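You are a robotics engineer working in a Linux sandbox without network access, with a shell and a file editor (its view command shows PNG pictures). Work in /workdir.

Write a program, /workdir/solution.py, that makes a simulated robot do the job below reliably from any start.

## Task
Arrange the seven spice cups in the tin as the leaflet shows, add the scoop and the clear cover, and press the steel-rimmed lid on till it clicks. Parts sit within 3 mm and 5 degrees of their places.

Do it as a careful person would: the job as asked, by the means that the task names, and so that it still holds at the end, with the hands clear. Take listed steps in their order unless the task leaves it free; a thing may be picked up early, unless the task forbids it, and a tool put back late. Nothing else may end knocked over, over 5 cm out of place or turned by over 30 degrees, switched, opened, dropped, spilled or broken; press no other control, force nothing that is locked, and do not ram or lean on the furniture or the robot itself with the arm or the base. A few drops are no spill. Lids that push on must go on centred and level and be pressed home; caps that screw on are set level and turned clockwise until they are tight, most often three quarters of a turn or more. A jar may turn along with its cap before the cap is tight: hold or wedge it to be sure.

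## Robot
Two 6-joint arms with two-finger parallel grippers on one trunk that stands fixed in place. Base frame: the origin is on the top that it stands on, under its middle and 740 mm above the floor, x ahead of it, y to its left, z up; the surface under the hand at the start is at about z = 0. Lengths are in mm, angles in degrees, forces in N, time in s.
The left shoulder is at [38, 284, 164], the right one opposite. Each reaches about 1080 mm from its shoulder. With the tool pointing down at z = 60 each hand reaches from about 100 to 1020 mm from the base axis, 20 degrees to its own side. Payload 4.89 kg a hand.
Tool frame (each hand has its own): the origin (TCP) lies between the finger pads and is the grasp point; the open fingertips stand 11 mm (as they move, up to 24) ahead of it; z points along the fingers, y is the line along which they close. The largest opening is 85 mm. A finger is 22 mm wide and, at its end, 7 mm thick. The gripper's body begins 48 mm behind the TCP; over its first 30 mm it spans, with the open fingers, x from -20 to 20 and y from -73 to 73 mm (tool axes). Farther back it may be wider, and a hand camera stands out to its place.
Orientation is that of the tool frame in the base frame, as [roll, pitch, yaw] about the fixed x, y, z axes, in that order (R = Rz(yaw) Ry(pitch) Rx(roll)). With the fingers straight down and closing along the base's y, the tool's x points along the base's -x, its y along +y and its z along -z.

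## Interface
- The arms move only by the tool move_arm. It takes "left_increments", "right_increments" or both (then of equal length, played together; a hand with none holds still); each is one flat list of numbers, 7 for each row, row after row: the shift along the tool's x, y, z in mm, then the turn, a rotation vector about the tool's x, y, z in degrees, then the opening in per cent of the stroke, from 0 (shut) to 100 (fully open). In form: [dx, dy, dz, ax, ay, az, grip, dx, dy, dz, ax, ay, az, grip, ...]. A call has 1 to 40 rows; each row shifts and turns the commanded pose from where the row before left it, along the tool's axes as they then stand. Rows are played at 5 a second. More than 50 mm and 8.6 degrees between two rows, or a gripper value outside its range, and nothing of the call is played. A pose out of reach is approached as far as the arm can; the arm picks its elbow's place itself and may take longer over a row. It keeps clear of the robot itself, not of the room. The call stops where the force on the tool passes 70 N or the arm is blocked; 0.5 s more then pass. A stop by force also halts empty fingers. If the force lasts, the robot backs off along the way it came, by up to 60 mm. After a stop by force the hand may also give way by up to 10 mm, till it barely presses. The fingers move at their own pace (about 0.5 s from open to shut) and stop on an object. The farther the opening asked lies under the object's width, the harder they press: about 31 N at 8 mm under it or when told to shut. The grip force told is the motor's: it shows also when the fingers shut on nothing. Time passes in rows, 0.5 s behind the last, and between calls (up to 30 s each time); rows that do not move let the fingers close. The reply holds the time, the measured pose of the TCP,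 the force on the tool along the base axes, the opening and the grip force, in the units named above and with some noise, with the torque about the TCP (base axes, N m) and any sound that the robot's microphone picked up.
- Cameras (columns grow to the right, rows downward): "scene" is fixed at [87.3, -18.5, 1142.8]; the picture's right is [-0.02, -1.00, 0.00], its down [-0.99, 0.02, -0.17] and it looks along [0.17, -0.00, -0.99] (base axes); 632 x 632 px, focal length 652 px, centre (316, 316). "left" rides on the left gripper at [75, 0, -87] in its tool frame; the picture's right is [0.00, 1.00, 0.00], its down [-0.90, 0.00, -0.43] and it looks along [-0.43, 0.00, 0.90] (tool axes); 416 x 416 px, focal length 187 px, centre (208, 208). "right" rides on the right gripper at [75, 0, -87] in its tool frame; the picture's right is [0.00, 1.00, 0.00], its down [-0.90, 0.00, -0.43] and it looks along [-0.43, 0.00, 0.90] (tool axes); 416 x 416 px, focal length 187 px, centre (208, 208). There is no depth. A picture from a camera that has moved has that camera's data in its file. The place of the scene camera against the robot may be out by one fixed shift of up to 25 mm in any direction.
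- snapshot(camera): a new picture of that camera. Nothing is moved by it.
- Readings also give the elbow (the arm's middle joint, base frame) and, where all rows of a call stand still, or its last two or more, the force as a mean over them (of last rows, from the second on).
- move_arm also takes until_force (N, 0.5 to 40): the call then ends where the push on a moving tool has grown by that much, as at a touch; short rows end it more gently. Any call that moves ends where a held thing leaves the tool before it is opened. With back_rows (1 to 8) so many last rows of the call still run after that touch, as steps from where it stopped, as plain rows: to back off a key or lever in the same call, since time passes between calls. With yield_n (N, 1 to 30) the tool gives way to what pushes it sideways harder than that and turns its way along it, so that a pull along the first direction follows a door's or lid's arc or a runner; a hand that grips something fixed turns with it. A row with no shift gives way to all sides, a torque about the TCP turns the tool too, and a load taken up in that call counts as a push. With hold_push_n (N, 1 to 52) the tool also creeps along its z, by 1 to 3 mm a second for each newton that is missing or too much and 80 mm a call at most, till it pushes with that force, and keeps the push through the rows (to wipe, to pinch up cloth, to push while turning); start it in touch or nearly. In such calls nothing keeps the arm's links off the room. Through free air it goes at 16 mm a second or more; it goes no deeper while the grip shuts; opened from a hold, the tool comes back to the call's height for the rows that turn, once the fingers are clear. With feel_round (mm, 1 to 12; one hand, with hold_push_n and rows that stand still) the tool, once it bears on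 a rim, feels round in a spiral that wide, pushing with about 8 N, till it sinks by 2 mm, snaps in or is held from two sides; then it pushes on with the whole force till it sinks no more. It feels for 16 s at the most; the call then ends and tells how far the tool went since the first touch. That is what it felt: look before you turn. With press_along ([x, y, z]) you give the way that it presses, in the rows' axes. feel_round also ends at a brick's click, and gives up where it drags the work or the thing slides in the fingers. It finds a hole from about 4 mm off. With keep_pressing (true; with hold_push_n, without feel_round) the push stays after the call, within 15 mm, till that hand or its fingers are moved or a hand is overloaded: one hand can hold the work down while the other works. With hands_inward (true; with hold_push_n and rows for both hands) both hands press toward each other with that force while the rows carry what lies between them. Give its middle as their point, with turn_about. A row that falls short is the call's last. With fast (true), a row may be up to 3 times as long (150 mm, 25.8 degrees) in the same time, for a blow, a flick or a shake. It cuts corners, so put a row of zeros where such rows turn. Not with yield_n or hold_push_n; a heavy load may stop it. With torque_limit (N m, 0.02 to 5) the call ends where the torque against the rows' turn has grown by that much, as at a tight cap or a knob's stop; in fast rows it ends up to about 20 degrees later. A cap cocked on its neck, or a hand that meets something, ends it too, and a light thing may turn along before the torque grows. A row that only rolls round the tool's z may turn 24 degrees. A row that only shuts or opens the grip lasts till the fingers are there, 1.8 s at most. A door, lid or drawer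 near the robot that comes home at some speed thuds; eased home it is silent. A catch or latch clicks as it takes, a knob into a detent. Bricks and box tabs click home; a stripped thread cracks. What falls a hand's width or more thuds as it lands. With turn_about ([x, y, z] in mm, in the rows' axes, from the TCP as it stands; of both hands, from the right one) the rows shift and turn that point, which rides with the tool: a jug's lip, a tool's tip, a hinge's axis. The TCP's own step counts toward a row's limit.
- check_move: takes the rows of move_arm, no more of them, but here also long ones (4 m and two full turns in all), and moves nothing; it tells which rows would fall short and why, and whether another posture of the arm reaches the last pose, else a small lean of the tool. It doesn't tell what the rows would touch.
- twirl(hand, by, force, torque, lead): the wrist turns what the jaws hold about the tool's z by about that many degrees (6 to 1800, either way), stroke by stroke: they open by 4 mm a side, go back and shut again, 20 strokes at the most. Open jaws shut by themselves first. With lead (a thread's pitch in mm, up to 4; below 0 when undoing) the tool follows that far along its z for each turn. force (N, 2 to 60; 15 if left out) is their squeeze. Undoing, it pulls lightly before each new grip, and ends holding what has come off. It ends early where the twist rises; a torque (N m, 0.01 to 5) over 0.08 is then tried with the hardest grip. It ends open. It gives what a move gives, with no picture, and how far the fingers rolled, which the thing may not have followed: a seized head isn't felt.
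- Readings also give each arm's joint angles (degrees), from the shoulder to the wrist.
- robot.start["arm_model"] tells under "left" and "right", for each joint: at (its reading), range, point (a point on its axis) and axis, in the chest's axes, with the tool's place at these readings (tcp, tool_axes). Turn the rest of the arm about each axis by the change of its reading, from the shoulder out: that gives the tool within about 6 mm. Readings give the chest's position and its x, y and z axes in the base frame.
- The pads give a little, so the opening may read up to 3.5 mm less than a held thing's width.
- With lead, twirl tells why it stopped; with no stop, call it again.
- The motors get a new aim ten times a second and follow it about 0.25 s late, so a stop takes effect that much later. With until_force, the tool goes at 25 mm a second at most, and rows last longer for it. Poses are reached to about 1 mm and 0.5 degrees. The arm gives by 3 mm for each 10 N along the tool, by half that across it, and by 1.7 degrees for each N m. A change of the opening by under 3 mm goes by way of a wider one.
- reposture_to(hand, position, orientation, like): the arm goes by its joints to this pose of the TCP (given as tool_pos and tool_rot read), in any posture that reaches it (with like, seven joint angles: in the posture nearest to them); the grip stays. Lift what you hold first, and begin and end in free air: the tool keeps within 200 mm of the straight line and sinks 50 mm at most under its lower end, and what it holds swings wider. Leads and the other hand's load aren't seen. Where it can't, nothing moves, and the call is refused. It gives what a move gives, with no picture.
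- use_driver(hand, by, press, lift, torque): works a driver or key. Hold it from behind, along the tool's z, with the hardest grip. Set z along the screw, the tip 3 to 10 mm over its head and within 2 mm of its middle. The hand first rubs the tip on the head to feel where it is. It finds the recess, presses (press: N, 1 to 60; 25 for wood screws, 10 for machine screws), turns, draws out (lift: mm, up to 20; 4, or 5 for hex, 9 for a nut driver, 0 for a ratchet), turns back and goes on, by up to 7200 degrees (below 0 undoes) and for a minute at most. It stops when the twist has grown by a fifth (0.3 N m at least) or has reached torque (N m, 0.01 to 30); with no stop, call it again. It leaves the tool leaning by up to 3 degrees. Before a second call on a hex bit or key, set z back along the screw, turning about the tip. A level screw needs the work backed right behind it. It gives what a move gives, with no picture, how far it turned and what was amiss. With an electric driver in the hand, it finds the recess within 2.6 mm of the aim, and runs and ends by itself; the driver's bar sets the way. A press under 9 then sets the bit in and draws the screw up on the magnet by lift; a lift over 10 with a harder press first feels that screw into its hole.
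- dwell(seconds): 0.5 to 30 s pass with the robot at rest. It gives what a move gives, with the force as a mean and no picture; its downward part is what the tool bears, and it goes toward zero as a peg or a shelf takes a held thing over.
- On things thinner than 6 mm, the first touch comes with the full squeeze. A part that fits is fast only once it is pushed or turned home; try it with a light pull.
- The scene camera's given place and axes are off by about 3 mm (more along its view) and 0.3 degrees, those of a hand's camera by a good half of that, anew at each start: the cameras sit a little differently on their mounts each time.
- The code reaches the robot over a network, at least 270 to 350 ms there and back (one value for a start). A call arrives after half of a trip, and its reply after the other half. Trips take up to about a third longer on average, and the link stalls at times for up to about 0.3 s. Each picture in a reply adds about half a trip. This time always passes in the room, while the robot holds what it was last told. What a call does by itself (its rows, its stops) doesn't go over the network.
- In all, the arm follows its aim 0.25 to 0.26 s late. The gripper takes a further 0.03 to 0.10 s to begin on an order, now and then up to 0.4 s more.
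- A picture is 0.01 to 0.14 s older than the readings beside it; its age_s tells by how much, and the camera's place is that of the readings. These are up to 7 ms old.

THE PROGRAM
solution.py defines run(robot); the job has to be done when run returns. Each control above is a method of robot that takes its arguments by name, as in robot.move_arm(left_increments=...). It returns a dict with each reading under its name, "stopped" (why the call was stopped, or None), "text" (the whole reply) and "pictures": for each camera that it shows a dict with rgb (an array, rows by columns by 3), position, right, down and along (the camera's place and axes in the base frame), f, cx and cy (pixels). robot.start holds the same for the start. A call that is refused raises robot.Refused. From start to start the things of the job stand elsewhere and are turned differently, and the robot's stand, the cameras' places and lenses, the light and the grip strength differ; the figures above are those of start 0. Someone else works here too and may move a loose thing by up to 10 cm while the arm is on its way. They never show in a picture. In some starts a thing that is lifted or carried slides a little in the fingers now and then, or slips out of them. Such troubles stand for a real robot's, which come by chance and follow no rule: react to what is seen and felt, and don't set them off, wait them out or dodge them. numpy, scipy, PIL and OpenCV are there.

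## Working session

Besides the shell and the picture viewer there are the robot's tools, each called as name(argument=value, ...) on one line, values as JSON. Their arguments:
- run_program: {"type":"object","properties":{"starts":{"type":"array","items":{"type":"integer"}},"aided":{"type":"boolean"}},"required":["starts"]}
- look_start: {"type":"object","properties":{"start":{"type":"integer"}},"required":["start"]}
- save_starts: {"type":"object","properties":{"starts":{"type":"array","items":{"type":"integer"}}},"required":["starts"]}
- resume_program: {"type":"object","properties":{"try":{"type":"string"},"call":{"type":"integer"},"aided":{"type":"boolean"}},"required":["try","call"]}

Start 0 reads:
clock: 0.0
left_tool_pos: [519.6, 211.6, 354.9]
left_tool_rot: [180.0, 0.0, 180.0]
left_ft_force: [-0.5, 0.9, -0.2]
left_ft_torque: [0.06, 0.02, 0.01]
left_width: 85.4
left_grip_force: 0.0
left_joint angles: [9.0, -0.7, 0.0, 89.6, 88.8, 90.0, 9.0]
left_elbow: [53.5, 414.9, 587.6]
right_tool_pos: [568.6, -206.5, 348.5]
right_tool_rot: [180.0, 0.0, -180.0]
right_ft_force: [-0.6, 0.2, 0.0]
right_ft_torque: [0.0, 0.01, -0.02]
right_width: 85.1
right_grip_force: 0.2
right_joint angles: [8.7, 5.8, 0.0, 83.7, 89.5, 90.0, 8.7]
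right_elbow: [101.7, -406.6, 586.5]
chest position: [0.1, 0.0, 164.1]
chest axes: [[1.0, 0.0, 0.0], [0.0, 1.0, 0.0], [0.0, 0.0, 1.0]]
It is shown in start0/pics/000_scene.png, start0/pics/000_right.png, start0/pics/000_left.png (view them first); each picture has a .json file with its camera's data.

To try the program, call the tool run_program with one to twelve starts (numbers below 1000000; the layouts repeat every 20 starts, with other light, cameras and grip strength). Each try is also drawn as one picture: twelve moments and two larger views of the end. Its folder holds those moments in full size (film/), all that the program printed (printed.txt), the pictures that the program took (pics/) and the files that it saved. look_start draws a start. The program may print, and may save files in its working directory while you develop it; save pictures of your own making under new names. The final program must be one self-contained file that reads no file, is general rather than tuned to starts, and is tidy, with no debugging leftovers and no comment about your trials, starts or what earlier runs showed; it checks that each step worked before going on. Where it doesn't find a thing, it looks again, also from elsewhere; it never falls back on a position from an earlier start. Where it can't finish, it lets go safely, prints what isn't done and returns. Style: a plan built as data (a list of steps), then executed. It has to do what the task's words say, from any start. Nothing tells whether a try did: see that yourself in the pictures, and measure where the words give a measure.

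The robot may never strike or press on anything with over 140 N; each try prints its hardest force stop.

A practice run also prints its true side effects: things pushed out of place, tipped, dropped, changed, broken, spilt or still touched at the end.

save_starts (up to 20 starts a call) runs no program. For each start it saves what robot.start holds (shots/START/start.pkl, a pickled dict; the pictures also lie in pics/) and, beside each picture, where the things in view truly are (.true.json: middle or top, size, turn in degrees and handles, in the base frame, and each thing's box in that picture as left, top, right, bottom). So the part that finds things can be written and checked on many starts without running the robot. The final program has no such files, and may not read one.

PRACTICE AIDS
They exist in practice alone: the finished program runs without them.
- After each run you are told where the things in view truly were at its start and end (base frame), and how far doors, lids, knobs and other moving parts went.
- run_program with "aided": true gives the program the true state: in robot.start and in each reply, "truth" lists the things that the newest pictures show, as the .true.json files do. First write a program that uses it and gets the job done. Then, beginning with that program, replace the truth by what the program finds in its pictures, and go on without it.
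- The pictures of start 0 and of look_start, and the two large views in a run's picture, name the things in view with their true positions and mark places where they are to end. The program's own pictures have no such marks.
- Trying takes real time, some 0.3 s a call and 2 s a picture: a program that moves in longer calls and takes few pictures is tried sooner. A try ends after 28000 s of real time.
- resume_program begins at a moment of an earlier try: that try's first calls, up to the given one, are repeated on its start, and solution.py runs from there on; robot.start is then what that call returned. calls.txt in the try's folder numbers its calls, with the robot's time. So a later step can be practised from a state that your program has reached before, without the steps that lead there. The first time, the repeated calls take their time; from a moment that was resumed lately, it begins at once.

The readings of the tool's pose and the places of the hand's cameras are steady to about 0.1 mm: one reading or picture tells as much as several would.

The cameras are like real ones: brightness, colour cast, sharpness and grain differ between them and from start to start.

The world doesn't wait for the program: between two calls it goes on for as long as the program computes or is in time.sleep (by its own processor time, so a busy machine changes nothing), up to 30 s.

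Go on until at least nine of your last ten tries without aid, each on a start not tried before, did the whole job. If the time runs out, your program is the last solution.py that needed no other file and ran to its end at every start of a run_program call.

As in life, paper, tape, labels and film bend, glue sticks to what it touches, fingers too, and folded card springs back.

```bash
cd /workdir; ls -laR . | head -50; cat start0/pics/*.json; nproc; free -g; python3 -V; python3 -c "import cv2, scipy, numpy; print(cv2.__version__, scipy.__version__, numpy.__version__)"
```

```text
.:
total 16
drwxr-xr-x  4 agent agent 4096 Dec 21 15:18 .
drwxr-xr-x 22 root  root  4096 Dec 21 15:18 ..
drwxr-xr-x  2 agent agent 4096 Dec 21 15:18 pics
drwxr-xr-x  3 agent agent 4096 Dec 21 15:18 start0

./pics:
total 8
drwxr-xr-x 2 agent agent 4096 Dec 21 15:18 .
drwxr-xr-x 4 agent agent 4096 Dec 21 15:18 ..

./start0:
total 12
drwxr-xr-x 3 agent agent 4096 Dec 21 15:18 .
drwxr-xr-x 4 agent agent 4096 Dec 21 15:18 ..
drwxr-xr-x 2 agent agent 4096 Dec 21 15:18 pics

./start0/pics:
total 1052
drwxr-xr-x 2 agent agent   4096 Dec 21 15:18 .
drwxr-xr-x 3 agent agent   4096 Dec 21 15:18 ..
-rw-r--r-- 1 agent agent    193 Jan  1  1970 000_left.json
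-rw-r--r-- 1 agent agent 248907 Jan  1  1970 000_left.png
-rw-r--r-- 1 agent agent    193 Jan  1  1970 000_right.json
-rw-r--r-- 1 agent agent 245621 Jan  1  1970 000_right.png
-rw-r--r-- 1 agent agent    194 Jan  1  1970 000_scene.json
-rw-r--r-- 1 agent agent 557402 Jan  1  1970 000_scene.png
{"position": [445.3, 211.7, 441.7], "right": [-0.0003, 1.0, 0.0009], "down": [0.9028, -0.0001, 0.4302], "along": [0.4302, 0.0009, -0.9028], "f": 187.2, "cx": 208.0, "cy": 208.0, "age_s": 0.041}{"position": [493.1, -206.6, 435.2], "right": [-0.0003, 1.0, 0.001], "down": [0.9028, -0.0002, 0.4301], "along": [0.4301, 0.0011, -0.9028], "f": 187.2, "cx": 208.0, "cy": 208.0, "age_s": 0.037}{"position": [87.3, -18.5, 1142.8], "right": [-0.018, -0.9998, 0.0], "down": [-0.9857, 0.0177, -0.1674], "along": [0.1674, -0.003, -0.9859], "f": 652.0, "cx": 316.0, "cy": 316.0, "age_s": 0.025}2
               total        used        free      shared  buff/cache   available
Mem:               3           0           3           0           0           3
Swap:              0           0           0
Python 3.13.15
4.12.0 1.16.1 2.3.5
```

View /workdir/start0/pics/000_scene.png

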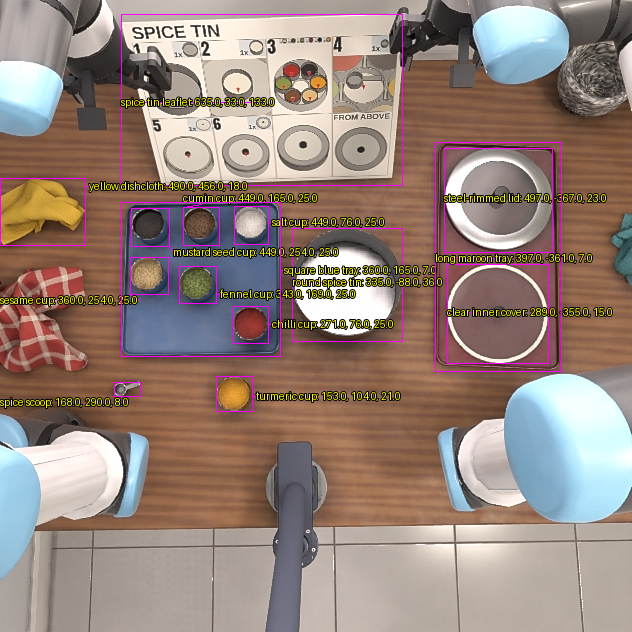

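View /workdir/start0/pics/000_right.png

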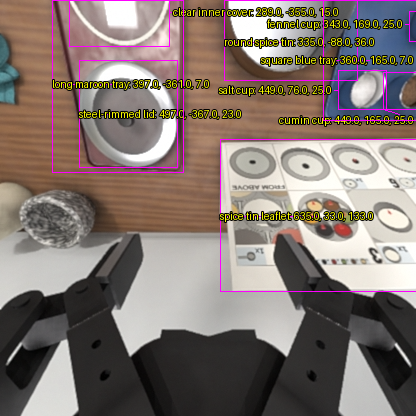

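View /workdir/start0/pics/000_left.png

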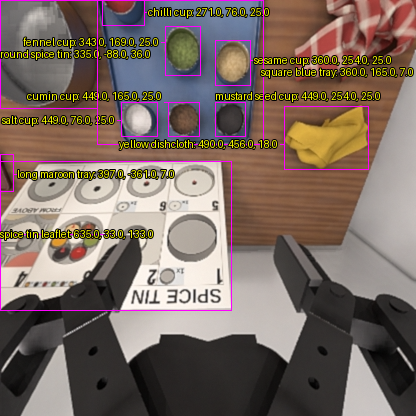

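save_starts(starts=[0,1,2,3,4,5,6,7,8,9,10,11,12,13,14,15,16,17,18,19])

```text
shots/0: start.pkl, pics/000_scene.true.json, pics/000_right.true.json, pics/000_left.true.json
shots/1: start.pkl, pics/000_scene.true.json, pics/000_right.true.json, pics/000_left.true.json
shots/2: start.pkl, pics/000_scene.true.json, pics/000_right.true.json, pics/000_left.true.json
shots/3: start.pkl, pics/000_scene.true.json, pics/000_right.true.json, pics/000_left.true.json
shots/4: start.pkl, pics/000_scene.true.json, pics/000_right.true.json, pics/000_left.true.json
shots/5: start.pkl, pics/000_scene.true.json, pics/000_right.true.json, pics/000_left.true.json
shots/6: start.pkl, pics/000_scene.true.json, pics/000_right.true.json, pics/000_left.true.json
shots/7: start.pkl, pics/000_scene.true.json, pics/000_right.true.json, pics/000_left.true.json
shots/8: start.pkl, pics/000_scene.true.json, pics/000_right.true.json, pics/000_left.true.json
shots/9: start.pkl, pics/000_scene.true.json, pics/000_right.true.json, pics/000_left.true.json
shots/10: start.pkl, pics/000_scene.true.json, pics/000_right.true.json, pics/000_left.true.json
shots/11: start.pkl, pics/000_scene.true.json, pics/000_right.true.json, pics/000_left.true.json
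shots/12: start.pkl, pics/000_scene.true.json, pics/000_right.true.json, pics/000_left.true.json
shots/13: start.pkl, pics/000_scene.true.json, pics/000_right.true.json, pics/000_left.true.json
shots/14: start.pkl, pics/000_scene.true.json, pics/000_right.true.json, pics/000_left.true.json
shots/15: start.pkl, pics/000_scene.true.json, pics/000_right.true.json, pics/000_left.true.json
shots/16: start.pkl, pics/000_scene.true.json, pics/000_right.true.json, pics/000_left.true.json
shots/17: start.pkl, pics/000_scene.true.json, pics/000_right.true.json, pics/000_left.true.json
shots/18: start.pkl, pics/000_scene.true.json, pics/000_right.true.json, pics/000_left.true.json
shots/19: start.pkl, pics/000_scene.true.json, pics/000_right.true.json, pics/000_left.true.json
```

look_start(start=1)

```text
clock: 0.0
left_tool_pos: [624.5, 392.2, 256.6]
left_tool_rot: [-180.0, 0.0, -180.0]
left_ft_force: [0.2, -0.8, -0.8]
left_ft_torque: [-0.01, 0.0, -0.03]
left_width: 85.5
left_grip_force: 0.0
left_joint angles: [-10.9, 9.0, 0.0, 93.5, 102.5, 90.0, -10.9]
left_elbow: [127.8, 426.1, 584.7]
right_tool_pos: [552.8, -97.4, 283.7]
right_tool_rot: [180.0, 0.0, 180.0]
right_ft_force: [0.2, 0.7, -0.1]
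right_ft_torque: [0.03, 0.02, 0.03]
right_width: 85.1
right_grip_force: 0.0
right_joint angles: [20.1, 11.5, 0.0, 86.5, 98.1, 90.0, 20.1]
right_elbow: [139.4, -385.8, 578.5]
chest position: [0.2, -0.1, 163.9]
chest axes: [[1.0, 0.0, 0.0], [0.0, 1.0, 0.0], [0.0, 0.0, 1.0]]
pictures: runs/002_start1/pics/000_scene.png, runs/002_start1/pics/000_right.png, runs/002_start1/pics/000_left.png
```

```bash
cd /workdir; ls -R shots/0 runs; cat shots/0/pics/000_scene.true.json; echo; python3 -c "
import pickle
s=pickle.load(open('shots/0/start.pkl','rb'))
for k,v in s.items():
    if k=='pictures':
        for c,p in v.items(): print(c,{a:(b if a!='rgb' else b.shape) for a,b in p.items()})
    else: print(k,repr(v))
"
```

```text
runs:
002_start1

runs/002_start1:
pics

runs/002_start1/pics:
000_left.json
000_left.png
000_right.json
000_right.png
000_scene.json
000_scene.png

shots/0:
pics
start.pkl

shots/0/pics:
000_left.json
000_left.png
000_left.true.json
000_right.json
000_right.png
000_right.true.json
000_scene.json
000_scene.png
000_scene.true.json
{"time_s": 0.0, "things": [{"name": "round spice tin", "centre": [335.0, -88.0, 36.0], "size": [185.0, 185.0, 72.0], "yaw": -3.0, "tilt": 0, "foot_top_z": [0.0, 72.0], "box": [292, 228, 402, 341]}, {"name": "salt cup", "centre": [449.0, 76.0, 25.0], "size": [58.0, 58.0, 42.0], "yaw": 90.0, "tilt": 0, "foot_top_z": [4.0, 46.0], "box": [234, 206, 268, 244]}, {"name": "turmeric cup", "centre": [153.0, 104.0, 21.0], "size": [58.0, 58.0, 42.0], "yaw": 135.0, "tilt": 0, "foot_top_z": [0.0, 42.0], "box": [216, 376, 252, 411]}, {"name": "mustard seed cup", "centre": [449.0, 254.0, 25.0], "size": [58.0, 58.0, 42.0], "yaw": 90.0, "tilt": 0, "foot_top_z": [4.0, 46.0], "box": [131, 208, 169, 246]}, {"name": "chilli cup", "centre": [271.0, 76.0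, 25.0], "size": [58.0, 58.0, 42.0], "yaw": 90.0, "tilt": 0, "foot_top_z": [4.0, 46.0], "box": [233, 306, 268, 343]}, {"name": "fennel cup", "centre": [343.0, 169.0, 25.0], "size": [58.0, 58.0, 42.0], "yaw": 38.0, "tilt": 0, "foot_top_z": [4.0, 46.0], "box": [179, 266, 216, 303]}, {"name": "cumin cup", "centre": [449.0, 165.0, 25.0], "size": [58.0, 58.0, 42.0], "yaw": 90.0, "tilt": 0, "foot_top_z": [4.0, 46.0], "box": [183, 207, 219, 245]}, {"name": "sesame cup", "centre": [360.0, 254.0, 25.0], "size": [58.0, 58.0, 42.0], "yaw": 90.0, "tilt": 0, "foot_top_z": [4.0, 46.0], "box": [130, 257, 168, 294]}, {"name": "spice scoop", "centre": [168.0, 290.0, 8.0], "size": [46.0, 22.0, 16.0], "yaw": -73.0, "tilt": 0, "foot_top_z": [0.0, 16.0], "box": [114, 382, 140, 396]}, {"name": "clear inner cover", "centre": [289.0, -355.0, 15.0], "size": [176.0, 176.0, 21.0], "yaw": 87.0, "tilt": 0, "foot_top_z": [4.0, 25.0], "box": [447, 264, 548, 363]}, {"name": "steel-rimmed lid", "centre": [497.0, -367.0, 23.0], "size": [193.0, 193.0, 38.0], "yaw": 87.0, "tilt": 0, "foot_top_z": [4.0, 42.0], "box": [444, 148, 552, 252]}, {"name": "spice tin leaflet", "centre": [635.0, 33.0, 133.0], "size": [420.0, 193.0, 265.0], "yaw": -89.0, "tilt": 0, "foot_top_z": [0.0, 265.0], "box": [121, 14, 402, 185]}, {"name": "square blue tray", "centre": [360.0, 165.0, 7.0], "size": [275.0, 275.0, 13.0], "yaw": -90.0, "tilt": 0, "foot_top_z": [0.0, 13.0], "box": [121, 202, 280, 356]}, {"name": "long maroon tray", "centre": [397.0, -361.0, 7.0], "size": [215.0, 410.0, 13.0], "yaw": -93.0, "tilt": 0, "foot_top_z": [0.0, 13.0], "box": [435, 142, 561, 371]}, {"name": "yellow dishcloth", "centre": [490.0, 456.0, 18.0], "corners": [[424.0, 519.0, 15.0], [478.0, 378.0, 24.0], [552.0, 477.0, 5.0], [499.0, 569.0, 2.0]],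 "top_z": 49.0, "box": [0, 178, 85, 245]}]}
stopped None
text 'clock: 0.0\nleft_tool_pos: [519.6, 211.6, 354.9]\nleft_tool_rot: [180.0, 0.0, 180.0]\nleft_ft_force: [-0.5, 0.9, -0.2]\nleft_ft_torque: [0.06, 0.02, 0.01]\nleft_width: 85.4\nleft_grip_force: 0.0\nleft_joint angles: [9.0, -0.7, 0.0, 89.6, 88.8, 90.0, 9.0]\nleft_elbow: [53.5, 414.9, 587.6]\nright_tool_pos: [568.6, -206.5, 348.5]\nright_tool_rot: [180.0, 0.0, -180.0]\nright_ft_force: [-0.6, 0.2, 0.0]\nright_ft_torque: [0.0, 0.01, -0.02]\nright_width: 85.1\nright_grip_force: 0.2\nright_joint angles: [8.7, 5.8, 0.0, 83.7, 89.5, 90.0, 8.7]\nright_elbow: [101.7, -406.6, 586.5]\nchest position: [0.1, 0.0, 164.1]\nchest axes: [[1.0, 0.0, 0.0], [0.0, 1.0, 0.0], [0.0, 0.0, 1.0]]'
clock 0.0
left_tool_pos [519.6, 211.6, 354.9]
left_tool_rot [180.0, 0.0, 180.0]
left_ft_force [-0.5, 0.9, -0.2]
left_ft_torque [0.06, 0.02, 0.01]
left_width 85.4
left_grip_force 0.0
left_joint angles [9.0, -0.7, 0.0, 89.6, 88.8, 90.0, 9.0]
left_elbow [53.5, 414.9, 587.6]
right_tool_pos [568.6, -206.5, 348.5]
right_tool_rot [180.0, 0.0, -180.0]
right_ft_force [-0.6, 0.2, 0.0]
right_ft_torque [0.0, 0.01, -0.02]
right_width 85.1
right_grip_force 0.2
right_joint angles [8.7, 5.8, 0.0, 83.7, 89.5, 90.0, 8.7]
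right_elbow [101.7, -406.6, 586.5]
chest position [0.1, 0.0, 164.1]
chest axes [[1.0, 0.0, 0.0], [0.0, 1.0, 0.0], [0.0, 0.0, 1.0]]
scene {'position': array([  87.3,  -18.5, 1142.8]), 'right': array([-0.018 , -0.9998,  0.    ]), 'down': array([-0.9857,  0.0177, -0.1674]), 'along': array([ 0.1674, -0.003 , -0.9859]), 'f': 652.0, 'cx': 316.0, 'cy': 316.0, 'age_s': 0.025, 'rgb': (632, 632, 3)}
right {'position': array([ 493.1, -206.6,  435.2]), 'right': array([-3.e-04,  1.e+00,  1.e-03]), 'down': array([ 9.028e-01, -2.000e-04,  4.301e-01]), 'along': array([ 0.4301,  0.0011, -0.9028]), 'f': 187.2, 'cx': 208.0, 'cy': 208.0, 'age_s': 0.037, 'rgb': (416, 416, 3)}
left {'position': array([445.3, 211.7, 441.7]), 'right': array([-3.e-04,  1.e+00,  9.e-04]), 'down': array([ 9.028e-01, -1.000e-04,  4.302e-01]), 'along': array([ 4.302e-01,  9.000e-04, -9.028e-01]), 'f': 187.2, 'cx': 208.0, 'cy': 208.0, 'age_s': 0.041, 'rgb': (416, 416, 3)}
arm_model {'left': {'at': [8.98, -0.74, 0.0, 89.57, 88.84, 89.99, 8.98], 'range': [[-170.0, 170.0], [-95.0, 112.0], [0.0, 0.0], [2.0, 164.0], [-66.0, 273.0], [-170.0, 170.0], [-175.0, 175.0]], 'point': [[60.0, 420.0, 0.0], [38.5, 283.7, 0.0], [38.5, 283.7, 0.0], [53.5, 413.9, 425.0], [440.6, 352.8, 433.0], [420.8, 227.3, 433.0], [519.6, 211.7, 333.0]], 'axis': [[0.0, 0.0, -1.0], [0.1561, 0.9877, 0.0], [0.0, 0.0, 0.0], [0.1561, 0.9877, 0.0], [-0.1561, -0.9877, 0.0], [0.9877, -0.1561, 0.0001], [-0.0001, 0.0001, 1.0]], 'slides': [False, False, False, False, False, False, False], 'tcp': [519.6, 211.7, 190.9], 'tool_axes': [[-1.0, 0.0001, -0.0001], [0.0001, 1.0, -0.0001], [0.0001, -0.0001, -1.0]]}, 'right': {'at': [8.7, 5.82, 0.0, 83.65, 89.48, 90.0, 8.69], 'range': [[-170.0, 170.0], [-95.0, 112.0], [0.0, 0.0], [2.0, 164.0], [-66.0, 273.0], [-170.0, 170.0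], [-175.0, 175.0]], 'point': [[60.0, -420.0, 0.0], [39.1, -283.6, 0.0], [39.1, -283.6, 0.0], [101.5, -406.6, 422.8], [489.0, -347.3, 426.4], [469.8, -221.8, 426.4], [568.7, -206.6, 326.4]], 'axis': [[0.0, 0.0, 1.0], [-0.1512, 0.9885, 0.0], [0.0, 0.0, 0.0], [-0.1512, 0.9885, 0.0], [0.1512, -0.9885, 0.0], [-0.9885, -0.1512, -0.0001], [0.0001, 0.0001, -1.0]], 'slides': [False, False, False, False, False, False, False], 'tcp': [568.7, -206.6, 184.4], 'tool_axes': [[-1.0, 0.0, -0.0001], [0.0, 1.0, 0.0001], [0.0001, 0.0001, -1.0]]}}
```

View /workdir/runs/002_start1/pics/000_scene.png

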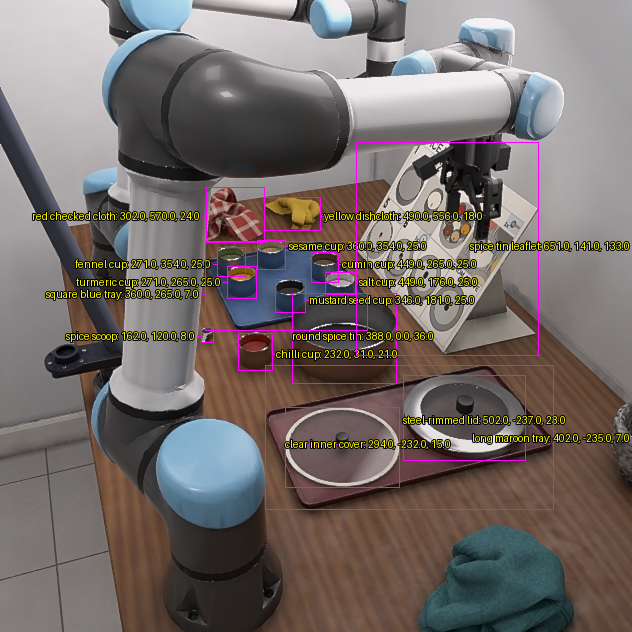

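```bash
cd /workdir; mkdir -p dev; cat > dev/sheet.py <<'E'
import pickle,json,numpy as np,cv2
S=[pickle.load(open(f'shots/{i}/start.pkl','rb')) for i in range(20)]
for i,s in enumerate(S):
    p=s['pictures']['scene']; print(i,p['position'],p['along'],p['f'],p['rgb'].shape, s['pictures']['left']['f'],s['pictures']['left']['rgb'].shape,s['left_tool_pos'],s['left_tool_rot'],s['right_tool_pos'],s['right_tool_rot'],s['chest position'])
for k in range(0,20,6):
    ims=[cv2.resize(s['pictures']['scene']['rgb'],(632,632)) for s in S[k:k+6]]
    while len(ims)<6: ims.append(np.zeros_like(ims[0]))
    im=np.vstack([np.hstack(ims[:3]),np.hstack(ims[3:])])
    cv2.imwrite(f'dev/sheet{k}.png',im[...,::-1])
E
python3 dev/sheet.py
python3 - <<'E'
import json
for i in range(20):
    T={}
    for c in ('scene','left','right'):
        for t in json.load(open(f'/workdir/shots/{i}/pics/000_{c}.true.json'))['things']: T[t['name']]=t
    print(i,'; '.join(f"{n.replace(' cup','')}:{[int(v) for v in t['centre']]}"+(f"{t['size']} y{t.get('yaw')}" if any(k in n for k in('tin','scoop','lid','cover','salt')) else '') for n,t in T.items() if 'cloth' not in n and 'centre' in t))
E
```

```text
0 [  87.3  -18.5 1142.8] [ 0.1674 -0.003  -0.9859] 652.0 (632, 632, 3) 187.2 (416, 416, 3) [519.6, 211.6, 354.9] [180.0, 0.0, 180.0] [568.6, -206.5, 348.5] [180.0, 0.0, -180.0] [0.1, 0.0, 164.1]
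1 [  -63.1 -1043.2   822.5] [ 0.2794  0.7903 -0.5453] 773.7 (632, 632, 3) 187.2 (416, 416, 3) [624.5, 392.2, 256.6] [-180.0, 0.0, -180.0] [552.8, -97.4, 283.7] [180.0, 0.0, 180.0] [0.2, -0.1, 163.9]
2 [ -55.5 -799.8  661.8] [ 0.3066  0.7833 -0.5408] 517.9 (632, 632, 3) 187.2 (416, 416, 3) [544.9, 362.7, 330.4] [180.0, 0.0, -180.0] [552.5, -98.5, 317.2] [-180.0, 0.0, -180.0] [0.1, 0.1, 164.1]
3 [  -3.5   22.8 1100.4] [ 0.2746  0.041  -0.9607] 609.7 (632, 632, 3) 187.2 (416, 416, 3) [501.1, 355.1, 351.1] [-180.0, 0.0, -180.0] [591.9, -98.5, 269.8] [-180.0, 0.0, 180.0] [-0.1, -0.2, 164.2]
4 [  54.  -773.4  723.3] [ 0.3746  0.6573 -0.6539] 701.8 (632, 632, 3) 187.2 (416, 416, 3) [521.5, 206.7, 282.5] [180.0, 0.0, 180.0] [530.2, -183.2, 330.5] [180.0, 0.0, -180.0] [-0.2, -0.0, 164.1]
5 [  32.8  -87.9 1102. ] [ 0.3038  0.1231 -0.9448] 663.7 (632, 632, 3) 187.2 (416, 416, 3) [582.9, 396.3, 269.8] [180.0, 0.0, -180.0] [548.5, -117.4, 339.4] [-180.0, 0.0, -180.0] [0.0, -0.0, 163.9]
6 [  77.3 -802.3  693.5] [ 0.3587  0.6818 -0.6376] 743.9 (632, 632, 3) 187.2 (416, 416, 3) [542.6, 142.7, 340.6] [180.0, 0.0, -180.0] [516.4, -220.2, 311.5] [-180.0, 0.0, 180.0] [-0.0, -0.0, 164.0]
7 [-124.5  -46.4 1072.1] [ 0.466  -0.0126 -0.8847] 819.2 (632, 632, 3) 187.2 (416, 416, 3) [557.9, 59.1, 355.7] [-180.0, 0.0, 180.0] [566.9, -324.0, 336.8] [-180.0, 0.0, 180.0] [0.0, -0.2, 164.0]
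8 [   8.2 -174.6 1065.9] [ 0.3781  0.2527 -0.8906] 637.3 (632, 632, 3) 187.2 (416, 416, 3) [674.3, 423.2, 298.0] [180.0, 0.0, 179.9] [467.0, -86.1, 349.7] [180.0, 0.0, 180.0] [0.1, -0.1, 163.9]
9 [ -55.3   27.1 1145.9] [ 0.2128  0.0154 -0.977 ] 605.5 (632, 632, 3) 187.2 (416, 416, 3) [517.8, 382.7, 309.0] [-180.0, 0.0, -180.0] [550.3, -109.5, 280.5] [-180.0, 0.0, 180.0] [-0.0, 0.0, 164.0]
10 [  49.1 -852.2  696.7] [ 0.2909  0.7696 -0.5684] 569.0 (632, 632, 3) 187.2 (416, 416, 3) [540.5, 150.6, 338.6] [180.0, 0.0, 180.0] [493.5, -266.4, 348.7] [-180.0, 0.0, -180.0] [-0.0, -0.0, 163.9]
11 [ -60.8 -116.3 1104.1] [ 0.4162  0.0824 -0.9055] 758.4 (632, 632, 3) 187.2 (416, 416, 3) [536.9, 163.2, 346.2] [180.0, 0.0, -179.9] [585.1, -314.7, 301.7] [180.0, 0.0, -180.0] [-0.0, -0.1, 164.0]
12 [ -57.8 -175.3 1419.4] [ 0.3376  0.2181 -0.9157] 868.2 (632, 632, 3) 187.2 (416, 416, 3) [615.9, 393.3, 357.4] [180.0, 0.0, -180.0] [528.0, -188.7, 358.8] [180.0, 0.0, -180.0] [0.2, 0.1, 163.9]
13 [-294.6 -836.2 1530.6] [ 0.3417  0.5029 -0.7939] 868.2 (632, 632, 3) 187.2 (416, 416, 3) [485.7, 342.7, 291.1] [180.0, 0.0, 180.0] [550.4, -108.6, 295.6] [179.9, 0.1, 180.0] [0.1, 0.1, 164.0]
14 [  71.1  -68.6 1102.1] [ 0.217   0.0417 -0.9753] 683.0 (632, 632, 3) 187.2 (416, 416, 3) [509.4, 235.2, 252.1] [-180.0, 0.0, 180.0] [624.9, -243.8, 317.0] [-180.0, 0.0, 180.0] [0.2, -0.1, 163.8]
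15 [  84.7   -8.9 1155.8] [ 0.2395  0.0675 -0.9685] 669.4 (632, 632, 3) 187.2 (416, 416, 3) [561.8, 500.9, 313.0] [180.0, 0.0, 180.0] [555.5, -79.0, 259.8] [-180.0, 0.0, -180.0] [-0.0, -0.0, 164.1]
16 [-118.8 -127.5 1093.8] [ 0.4406  0.2232 -0.8695] 763.3 (632, 632, 3) 187.2 (416, 416, 3) [483.1, 524.5, 353.5] [180.0, 0.0, 180.0] [383.3, 63.6, 295.3] [180.0, 0.0, -180.0] [0.0, -0.1, 164.0]
17 [ -99.1 -194.  1449.5] [ 0.3165  0.019  -0.9484] 868.2 (632, 632, 3) 187.2 (416, 416, 3) [559.6, -39.1, 321.9] [180.0, 0.0, -180.0] [351.0, -319.6, 274.4] [180.0, 0.0, 180.0] [0.2, -0.1, 164.1]
18 [-297.    54.4 1428.1] [ 0.3811 -0.021  -0.9243] 868.2 (632, 632, 3) 187.2 (416, 416, 3) [501.9, 250.7, 326.1] [-180.0, 0.0, 180.0] [547.2, -125.1, 358.1] [-180.0, 0.0, -180.0] [0.0, -0.1, 163.8]
19 [-135.3   58.4 1465.3] [ 0.2774 -0.0045 -0.9607] 868.2 (632, 632, 3) 187.2 (416, 416, 3) [515.2, 305.0, 325.1] [180.0, 0.0, -180.0] [544.5, -134.9, 336.6] [-180.0, 0.0, -180.0] [0.0, 0.1, 164.2]
0 round spice tin:[335, -88, 36][185.0, 185.0, 72.0] y-3.0; salt:[449, 76, 25][58.0, 58.0, 42.0] y90.0; turmeric:[153, 104, 21]; mustard seed:[449, 254, 25]; chilli:[271, 76, 25]; fennel:[343, 169, 25]; cumin:[449, 165, 25]; sesame:[360, 254, 25]; spice scoop:[168, 290, 8][46.0, 22.0, 16.0] y-73.0; clear inner cover:[289, -355, 15][176.0, 176.0, 21.0] y87.0; steel-rimmed lid:[497, -367, 23][193.0, 193.0, 38.0] y87.0; spice tin leaflet:[635, 33, 133][420.0, 193.0, 265.0] y-89.0; square blue tray:[360, 165, 7]; long maroon tray:[397, -361, 7]
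1 round spice tin:[388, 0, 36][185.0, 185.0, 72.0] y-98.0; salt:[449, 176, 25][58.0, 58.0, 42.0] y90.0; turmeric:[271, 265, 25]; mustard seed:[346, 181, 25]; chilli:[232, 31, 21]; fennel:[271, 354, 25]; cumin:[449, 265, 25]; sesame:[360, 354, 25]; spice scoop:[162, 120, 8][46.0, 22.0, 16.0] y-115.0; clear inner cover:[294, -232, 15][176.0, 176.0, 21.0] y89.0; steel-rimmed lid:[502, -237, 23][193.0, 193.0, 38.0] y89.0; spice tin leaflet:[651, 141, 133][420.0, 193.0, 265.0] y-90.0; long maroon tray:[402, -235, 7]; square blue tray:[360, 265, 7]
2 round spice tin:[374, -4, 36][185.0, 185.0, 72.0] y-93.0; salt:[316, 262, 25][58.0, 58.0, 42.0] y-141.0; turmeric:[66, 223, 21]; mustard seed:[449, 354, 25]; chilli:[169, 78, 21]; fennel:[271, 354, 25]; cumin:[432, 212, 25]; sesame:[360, 354, 25]; spice scoop:[566, 359, 8][46.0, 22.0, 16.0] y-4.0; clear inner cover:[290, -255, 15][176.0, 176.0, 21.0] y92.0; steel-rimmed lid:[498, -249, 23][193.0, 193.0, 38.0] y92.0; spice tin leaflet:[664, 100, 133][420.0, 193.0, 265.0] y-91.0; long maroon tray:[398, -252, 7]; square blue tray:[360, 265, 7]
3 round spice tin:[437, -1, 36][185.0, 185.0, 72.0] y-173.0; salt:[449, 176, 25][58.0, 58.0, 42.0] y90.0; turmeric:[365, 241, 25]; mustard seed:[449, 354, 25]; chilli:[271, 176, 25]; fennel:[282, 67, 21]; cumin:[449, 265, 25]; sesame:[360, 354, 25]; spice scoop:[197, 124, 8][46.0, 22.0, 16.0] y42.0; clear inner cover:[281, -263, 15][176.0, 176.0, 21.0] y85.0; steel-rimmed lid:[488, -282, 23][193.0, 193.0, 38.0] y85.0; spice tin leaflet:[650, 110, 133][420.0, 193.0, 265.0] y-90.0; long maroon tray:[388, -273, 7]; square blue tray:[360, 265, 7]; stone mortar:[700, -440, 45]
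4 round spice tin:[369, -120, 36][185.0, 185.0, 72.0] y-95.0; salt:[453, 69, 25][58.0, 58.0, 42.0] y90.0; turmeric:[276, 159, 25]; mustard seed:[454, 247, 25]; chilli:[275, 70, 25]; fennel:[154, 55, 21]; cumin:[454, 158, 25]; sesame:[365, 247, 25]; spice scoop:[574, 312, 8][46.0, 22.0, 16.0] y-28.0; clear inner cover:[309, -348, 15][176.0, 176.0, 21.0] y90.0; steel-rimmed lid:[517, -347, 23][193.0, 193.0, 38.0] y90.0; spice tin leaflet:[664, 57, 133][420.0, 193.0, 265.0] y-91.0; square blue tray:[365, 158, 7]; long maroon tray:[417, -347, 7]
5 round spice tin:[375, 41, 36][185.0, 185.0, 72.0] y-92.0; salt:[449, 226, 25][58.0, 58.0, 42.0] y90.0; turmeric:[161, 11, 21]; mustard seed:[449, 404, 25]; chilli:[344, 281, 25]; fennel:[271, 404, 25]; cumin:[449, 315, 25]; sesame:[360, 404, 25]; spice scoop:[141, 161, 8][46.0, 22.0, 16.0] y131.0; clear inner cover:[298, -197, 15][176.0, 176.0, 21.0] y90.0; steel-rimmed lid:[506, -197, 23][193.0, 193.0, 38.0] y90.0; spice tin leaflet:[638, 195, 133][420.0, 193.0, 265.0] y-90.0; square blue tray:[360, 315, 7]; long maroon tray:[406, -197, 7]; stone mortar:[700, -390, 45]
6 round spice tin:[282, -92, 36][185.0, 185.0, 72.0] y4.0; salt:[449, 76, 25][58.0, 58.0, 42.0] y90.0; turmeric:[271, 165, 25]; mustard seed:[449, 254, 25]; chilli:[271, 76, 25]; fennel:[271, 254, 25]; cumin:[449, 165, 25]; sesame:[360, 254, 25]; spice scoop:[526, -66, 8][46.0, 22.0, 16.0] y-95.0; clear inner cover:[296, -347, 15][176.0, 176.0, 21.0] y91.0; steel-rimmed lid:[504, -342, 23][193.0, 193.0, 38.0] y91.0; spice tin leaflet:[662, 4, 133][420.0, 193.0, 265.0] y-91.0; long maroon tray:[404, -345, 7]; square blue tray:[360, 165, 7]
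7 round spice tin:[358, -127, 36][185.0, 185.0, 72.0] y-88.0; salt:[449, 76, 25][58.0, 58.0, 42.0] y90.0; turmeric:[145, 72, 21]; mustard seed:[449, 254, 25]; chilli:[148, -167, 21]; fennel:[271, 254, 25]; cumin:[449, 165, 25]; sesame:[115, 194, 21]; spice scoop:[305, 91, 12][46.0, 22.0, 16.0] y-143.0; clear inner cover:[292, -355, 15][176.0, 176.0, 21.0] y88.0; steel-rimmed lid:[500, -361, 23][193.0, 193.0, 38.0] y88.0; spice tin leaflet:[633, 42, 133][420.0, 193.0, 265.0] y-97.0; long maroon tray:[400, -358, 7]; stone mortar:[700, -540, 45]; square blue tray:[360, 165, 7]; lid:[690, -690, 126][115.0, 115.0, 27.0] y-90.0
8 round spice tin:[408, -48, 36][185.0, 185.0, 72.0] y-93.0; salt:[449, 126, 25][58.0, 58.0, 42.0] y90.0; turmeric:[271, 215, 25]; mustard seed:[449, 304, 25]; chilli:[162, 28, 21]; fennel:[154, 153, 21]; cumin:[449, 215, 25]; sesame:[360, 304, 25]; spice scoop:[554, 351, 8][46.0, 22.0, 16.0] y-147.0; clear inner cover:[293, -293, 15][176.0, 176.0, 21.0] y89.0; steel-rimmed lid:[501, -296, 23][193.0, 193.0, 38.0] y89.0; spice tin leaflet:[619, 61, 133][420.0, 193.0, 265.0] y-89.0; long maroon tray:[401, -295, 7]
9 round spice tin:[304, -54, 36][185.0, 185.0, 72.0] y-90.0; salt:[399, 126, 25][58.0, 58.0, 42.0] y90.0; turmeric:[43, 169, 21]; mustard seed:[399, 304, 25]; chilli:[240, 145, 25]; fennel:[221, 304, 25]; cumin:[399, 215, 25]; sesame:[310, 304, 25]; spice scoop:[65, 251, 8][46.0, 22.0, 16.0] y-76.0; clear inner cover:[254, -287, 15][176.0, 176.0, 21.0] y91.0; steel-rimmed lid:[462, -283, 23][193.0, 193.0, 38.0] y91.0; spice tin leaflet:[590, 100, 133][420.0, 193.0, 265.0] y-97.0; long maroon tray:[362, -285, 7]; square blue tray:[310, 215, 7]
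10 round spice tin:[369, -38, 36][185.0, 185.0, 72.0] y-88.0; salt:[307, 171, 25][58.0, 58.0, 42.0] y7.0; turmeric:[192, -2, 21]; mustard seed:[454, 331, 25]; chilli:[129, 106, 21]; fennel:[277, 316, 25]; cumin:[402, 241, 25]; sesame:[109, 245, 21]; spice scoop:[518, 1, 8][46.0, 22.0, 16.0] y-89.0; clear inner cover:[282, -303, 15][176.0, 176.0, 21.0] y77.0; steel-rimmed lid:[485, -350, 23][193.0, 193.0, 38.0] y77.0; spice tin leaflet:[660, 58, 133][420.0, 193.0, 265.0] y-89.0; long maroon tray:[388, -327, 7]; square blue tray:[373, 235, 7]; stone mortar:[700, -490, 45]
11 round spice tin:[355, -35, 36][185.0, 185.0, 72.0] y-92.0; salt:[449, 126, 25][58.0, 58.0, 42.0] y90.0; turmeric:[118, 176, 21]; mustard seed:[449, 304, 25]; chilli:[158, -46, 21]; fennel:[271, 304, 25]; cumin:[346, 197, 25]; sesame:[360, 304, 25]; spice scoop:[518, 7, 8][46.0, 22.0, 16.0] y119.0; clear inner cover:[292, -310, 15][176.0, 176.0, 21.0] y90.0; steel-rimmed lid:[500, -310, 23][193.0, 193.0, 38.0] y90.0; spice tin leaflet:[655, 112, 133][420.0, 193.0, 265.0] y-89.0; stone mortar:[700, -490, 45]; long maroon tray:[400, -310, 7]; lid:[690, -640, 126][115.0, 115.0, 27.0] y-90.0; square blue tray:[360, 215, 7]
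12 round spice tin:[276, 12, 36][185.0, 185.0, 72.0] y79.0; salt:[417, 272, 25][58.0, 58.0, 42.0] y73.0; turmeric:[289, 293, 25]; mustard seed:[124, 241, 21]; chilli:[459, -74, 21]; fennel:[287, 382, 25]; cumin:[469, 50, 21]; sesame:[416, 367, 25]; spice scoop:[353, 245, 12][46.0, 22.0, 16.0] y81.0; clear inner cover:[269, -267, 15][176.0, 176.0, 21.0] y79.0; steel-rimmed lid:[473, -307, 23][193.0, 193.0, 38.0] y79.0; long maroon tray:[375, -288, 7]; spice tin leaflet:[643, 88, 133][420.0, 193.0, 265.0] y-93.0; square blue tray:[378, 295, 7]; stone mortar:[700, -440, 45]
13 round spice tin:[309, -49, 36][185.0, 185.0, 72.0] y-95.0; salt:[399, 126, 25][58.0, 58.0, 42.0] y90.0; turmeric:[221, 215, 25]; mustard seed:[399, 304, 25]; chilli:[105, 15, 21]; fennel:[221, 304, 25]; cumin:[399, 215, 25]; sesame:[310, 304, 25]; spice scoop:[241, 377, 8][46.0, 22.0, 16.0] y-17.0; clear inner cover:[241, -279, 15][176.0, 176.0, 21.0] y89.0; steel-rimmed lid:[449, -283, 23][193.0, 193.0, 38.0] y89.0; spice tin leaflet:[593, 82, 133][420.0, 193.0, 265.0] y-87.0; square blue tray:[310, 215, 7]; long maroon tray:[349, -281, 7]
14 round spice tin:[401, -2, 36][185.0, 185.0, 72.0] y167.0; salt:[449, 176, 25][58.0, 58.0, 42.0] y90.0; turmeric:[243, 42, 21]; mustard seed:[449, 354, 25]; chilli:[271, 176, 25]; fennel:[271, 354, 25]; cumin:[449, 265, 25]; sesame:[132, 212, 21]; spice scoop:[174, 66, 8][46.0, 22.0, 16.0] y-90.0; clear inner cover:[303, -247, 15][176.0, 176.0, 21.0] y92.0; steel-rimmed lid:[511, -241, 23][193.0, 193.0, 38.0] y92.0; spice tin leaflet:[655, 106, 133][420.0, 193.0, 265.0] y-91.0; square blue tray:[360, 265, 7]; stone mortar:[700, -440, 45]; long maroon tray:[411, -244, 7]
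15 round spice tin:[423, 12, 36][185.0, 185.0, 72.0] y82.0; salt:[456, 196, 25][58.0, 58.0, 42.0] y89.0; turmeric:[170, 238, 21]; mustard seed:[458, 374, 25]; chilli:[287, 223, 25]; fennel:[280, 376, 25]; cumin:[259, 60, 21]; sesame:[369, 375, 25]; spice scoop:[286, 293, 12][46.0, 22.0, 16.0] y-22.0; clear inner cover:[297, -240, 15][176.0, 176.0, 21.0] y90.0; steel-rimmed lid:[505, -240, 23][193.0, 193.0, 38.0] y90.0; spice tin leaflet:[653, 117, 133][420.0, 193.0, 265.0] y-87.0; long maroon tray:[405, -240, 7]; square blue tray:[368, 286, 7]
16 round spice tin:[324, 58, 36][185.0, 185.0, 72.0] y-95.0; salt:[399, 226, 25][58.0, 58.0, 42.0] y90.0; turmeric:[221, 315, 25]; mustard seed:[399, 404, 25]; chilli:[221, 226, 25]; fennel:[163, 116, 21]; cumin:[399, 315, 25]; sesame:[310, 404, 25]; spice scoop:[62, 273, 8][46.0, 22.0, 16.0] y105.0; clear inner cover:[237, -177, 15][176.0, 176.0, 21.0] y90.0; steel-rimmed lid:[445, -178, 23][193.0, 193.0, 38.0] y90.0; spice tin leaflet:[579, 216, 133][420.0, 193.0, 265.0] y-88.0; long maroon tray:[345, -177, 7]; square blue tray:[310, 315, 7]
17 round spice tin:[159, -205, 36][185.0, 185.0, 72.0] y102.0; salt:[400, -120, 21][58.0, 58.0, 42.0] y72.0; turmeric:[327, 67, 25]; mustard seed:[451, 168, 25]; chilli:[462, -247, 21]; fennel:[273, 166, 25]; cumin:[440, 5, 25]; sesame:[362, 167, 25]; spice scoop:[153, 74, 8][46.0, 22.0, 16.0] y-53.0; clear inner cover:[296, -451, 15][176.0, 176.0, 21.0] y91.0; steel-rimmed lid:[504, -449, 23][193.0, 193.0, 38.0] y91.0; spice tin leaflet:[650, -26, 133][420.0, 193.0, 265.0] y-89.0; long maroon tray:[404, -450, 7]; square blue tray:[363, 78, 7]
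18 round spice tin:[283, -95, 36][185.0, 185.0, 72.0] y-6.0; salt:[471, -76, 21][58.0, 58.0, 42.0] y-59.0; turmeric:[83, 91, 21]; mustard seed:[449, 254, 25]; chilli:[347, 122, 25]; fennel:[271, 254, 25]; cumin:[168, 199, 21]; sesame:[360, 254, 25]; spice scoop:[412, 338, 8][46.0, 22.0, 16.0] y-143.0; clear inner cover:[298, -331, 15][176.0, 176.0, 21.0] y91.0; steel-rimmed lid:[506, -329, 23][193.0, 193.0, 38.0] y91.0; spice tin leaflet:[664, 30, 133][420.0, 193.0, 265.0] y-91.0; square blue tray:[360, 165, 7]; long maroon tray:[406, -330, 7]
19 round spice tin:[391, -53, 36][185.0, 185.0, 72.0] y-93.0; salt:[449, 126, 25][58.0, 58.0, 42.0] y90.0; turmeric:[159, -81, 21]; mustard seed:[449, 304, 25]; chilli:[271, 126, 25]; fennel:[217, 24, 21]; cumin:[137, 139, 21]; sesame:[360, 304, 25]; spice scoop:[450, 396, 8][46.0, 22.0, 16.0] y81.0; clear inner cover:[298, -289, 15][176.0, 176.0, 21.0] y91.0; steel-rimmed lid:[505, -286, 23][193.0, 193.0, 38.0] y91.0; spice tin leaflet:[625, 72, 133][420.0, 193.0, 265.0] y-94.0; square blue tray:[360, 215, 7]; long maroon tray:[406, -287, 7]
```

View /workdir/dev/sheet0.png

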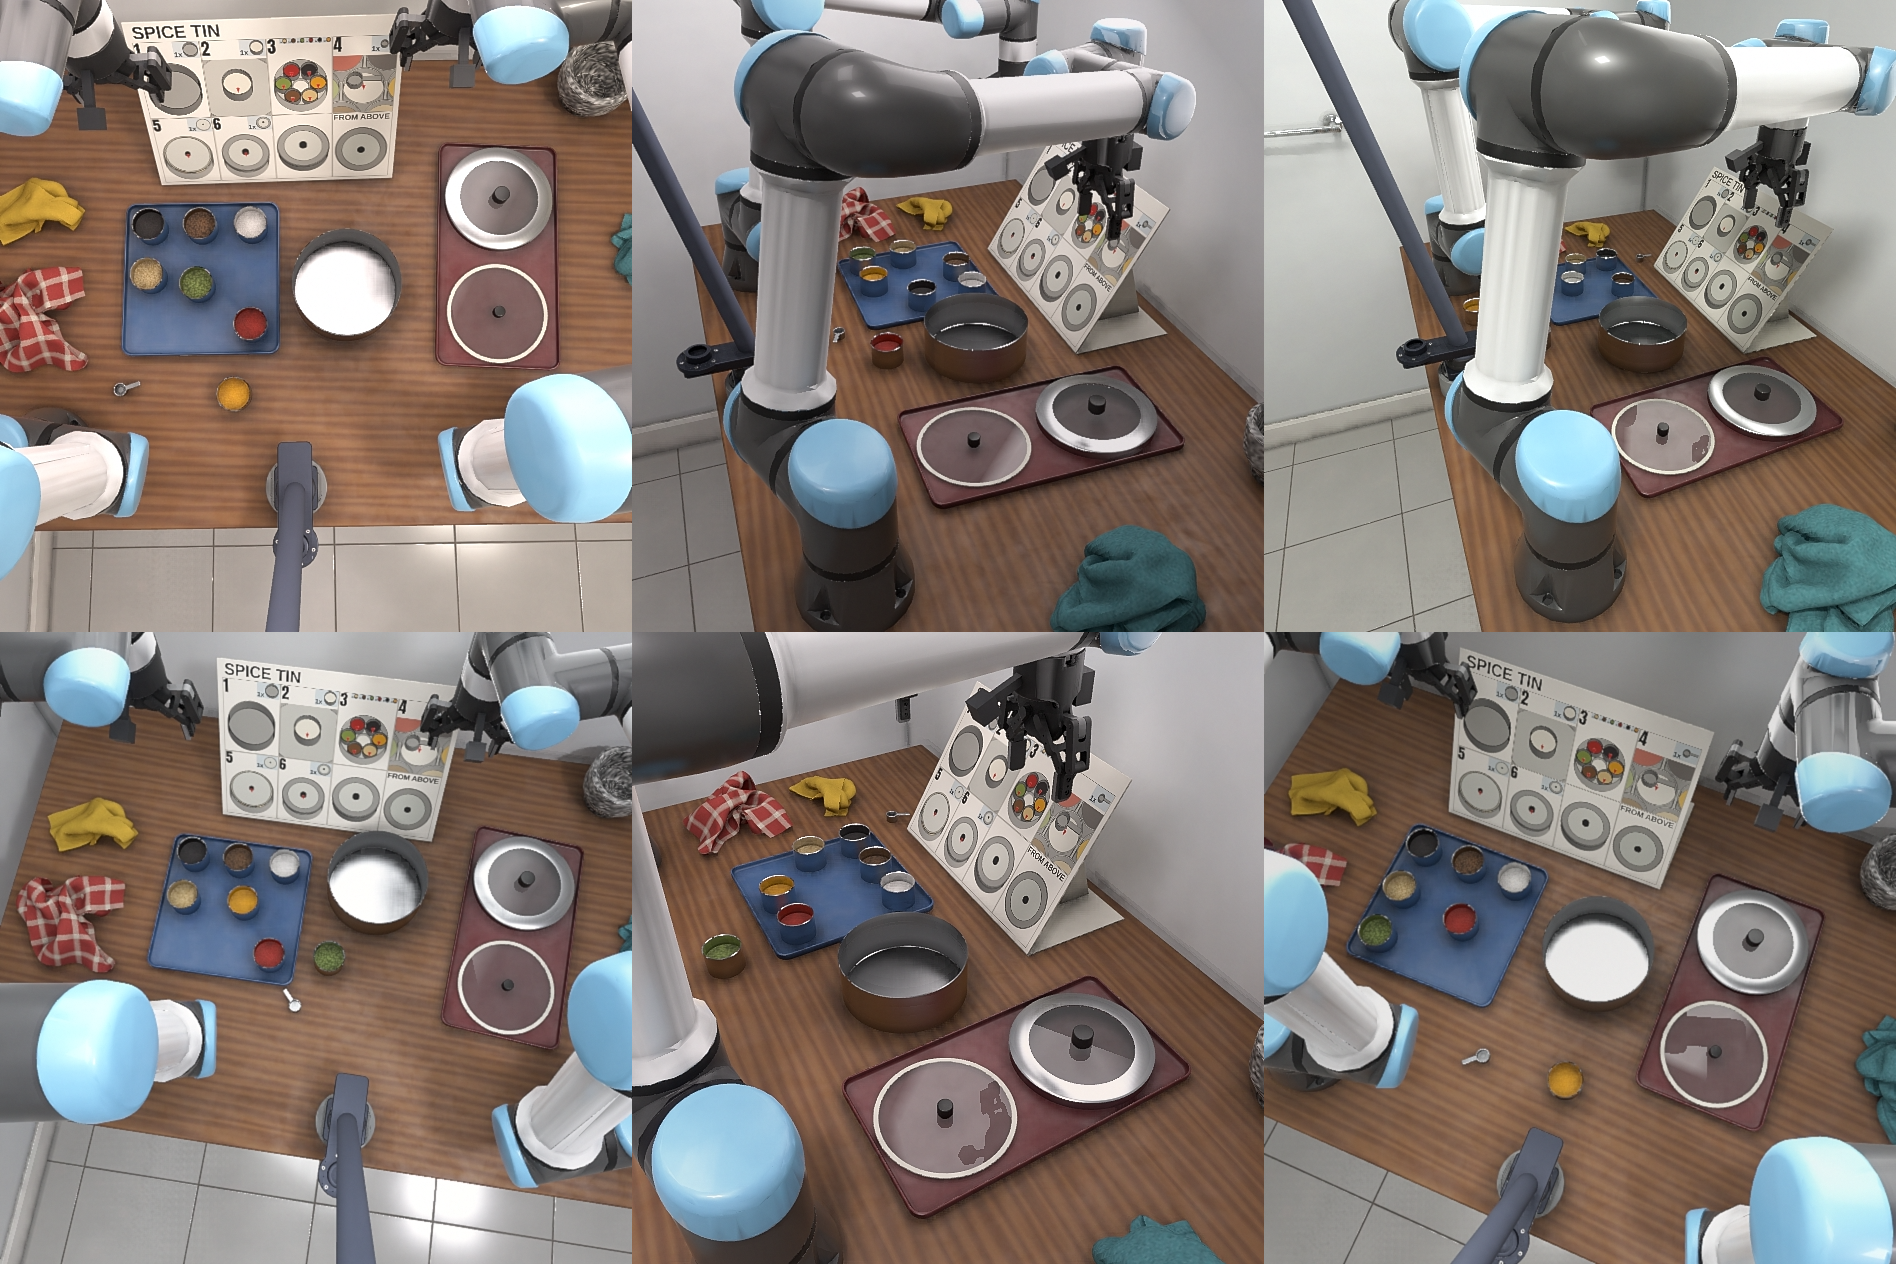

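```bash
cd /workdir; cat > dev/leaf.py <<'E'
import pickle,json,numpy as np,cv2
S=[pickle.load(open(f'shots/{i}/start.pkl','rb')) for i in range(20)]
def proj(p,P):
    d=P-p['position']; z=d@p['along']; return np.stack([p['cx']+p['f']*(d@p['right'])/z,p['cy']+p['f']*(d@p['down'])/z],-1)
ims=[]
for i,s in enumerate(S):
    T={}
    for c in ('scene','left','right'):
        for t in json.load(open(f'/workdir/shots/{i}/pics/000_{c}.true.json'))['things']: T[t['name']]=t
    t=T['spice tin leaflet']; a=np.radians(t['yaw']); c=np.array(t['centre'])
    ex=np.array([np.cos(a),np.sin(a),0]); ey=np.array([-np.sin(a),np.cos(a),0])
    u,v=np.meshgrid(np.linspace(-220,220,470),np.linspace(1.05,-.05,350))
    P=c+u[...,None]*ex+((v-.5)*155-15)[...,None]*ey+((v-.5)*265)[...,None]*np.array([0,0,1])
    m=proj(s['pictures']['scene'],P).astype(np.float32)
    ims.append(cv2.remap(s['pictures']['scene']['rgb'],m[...,0],m[...,1],cv2.INTER_CUBIC))
im=np.vstack([np.hstack(ims[k:k+4]) for k in range(0,20,4)])
cv2.imwrite('dev/leaf.png',im[...,::-1])
E
python3 dev/leaf.py
```

```text
(no output)
```

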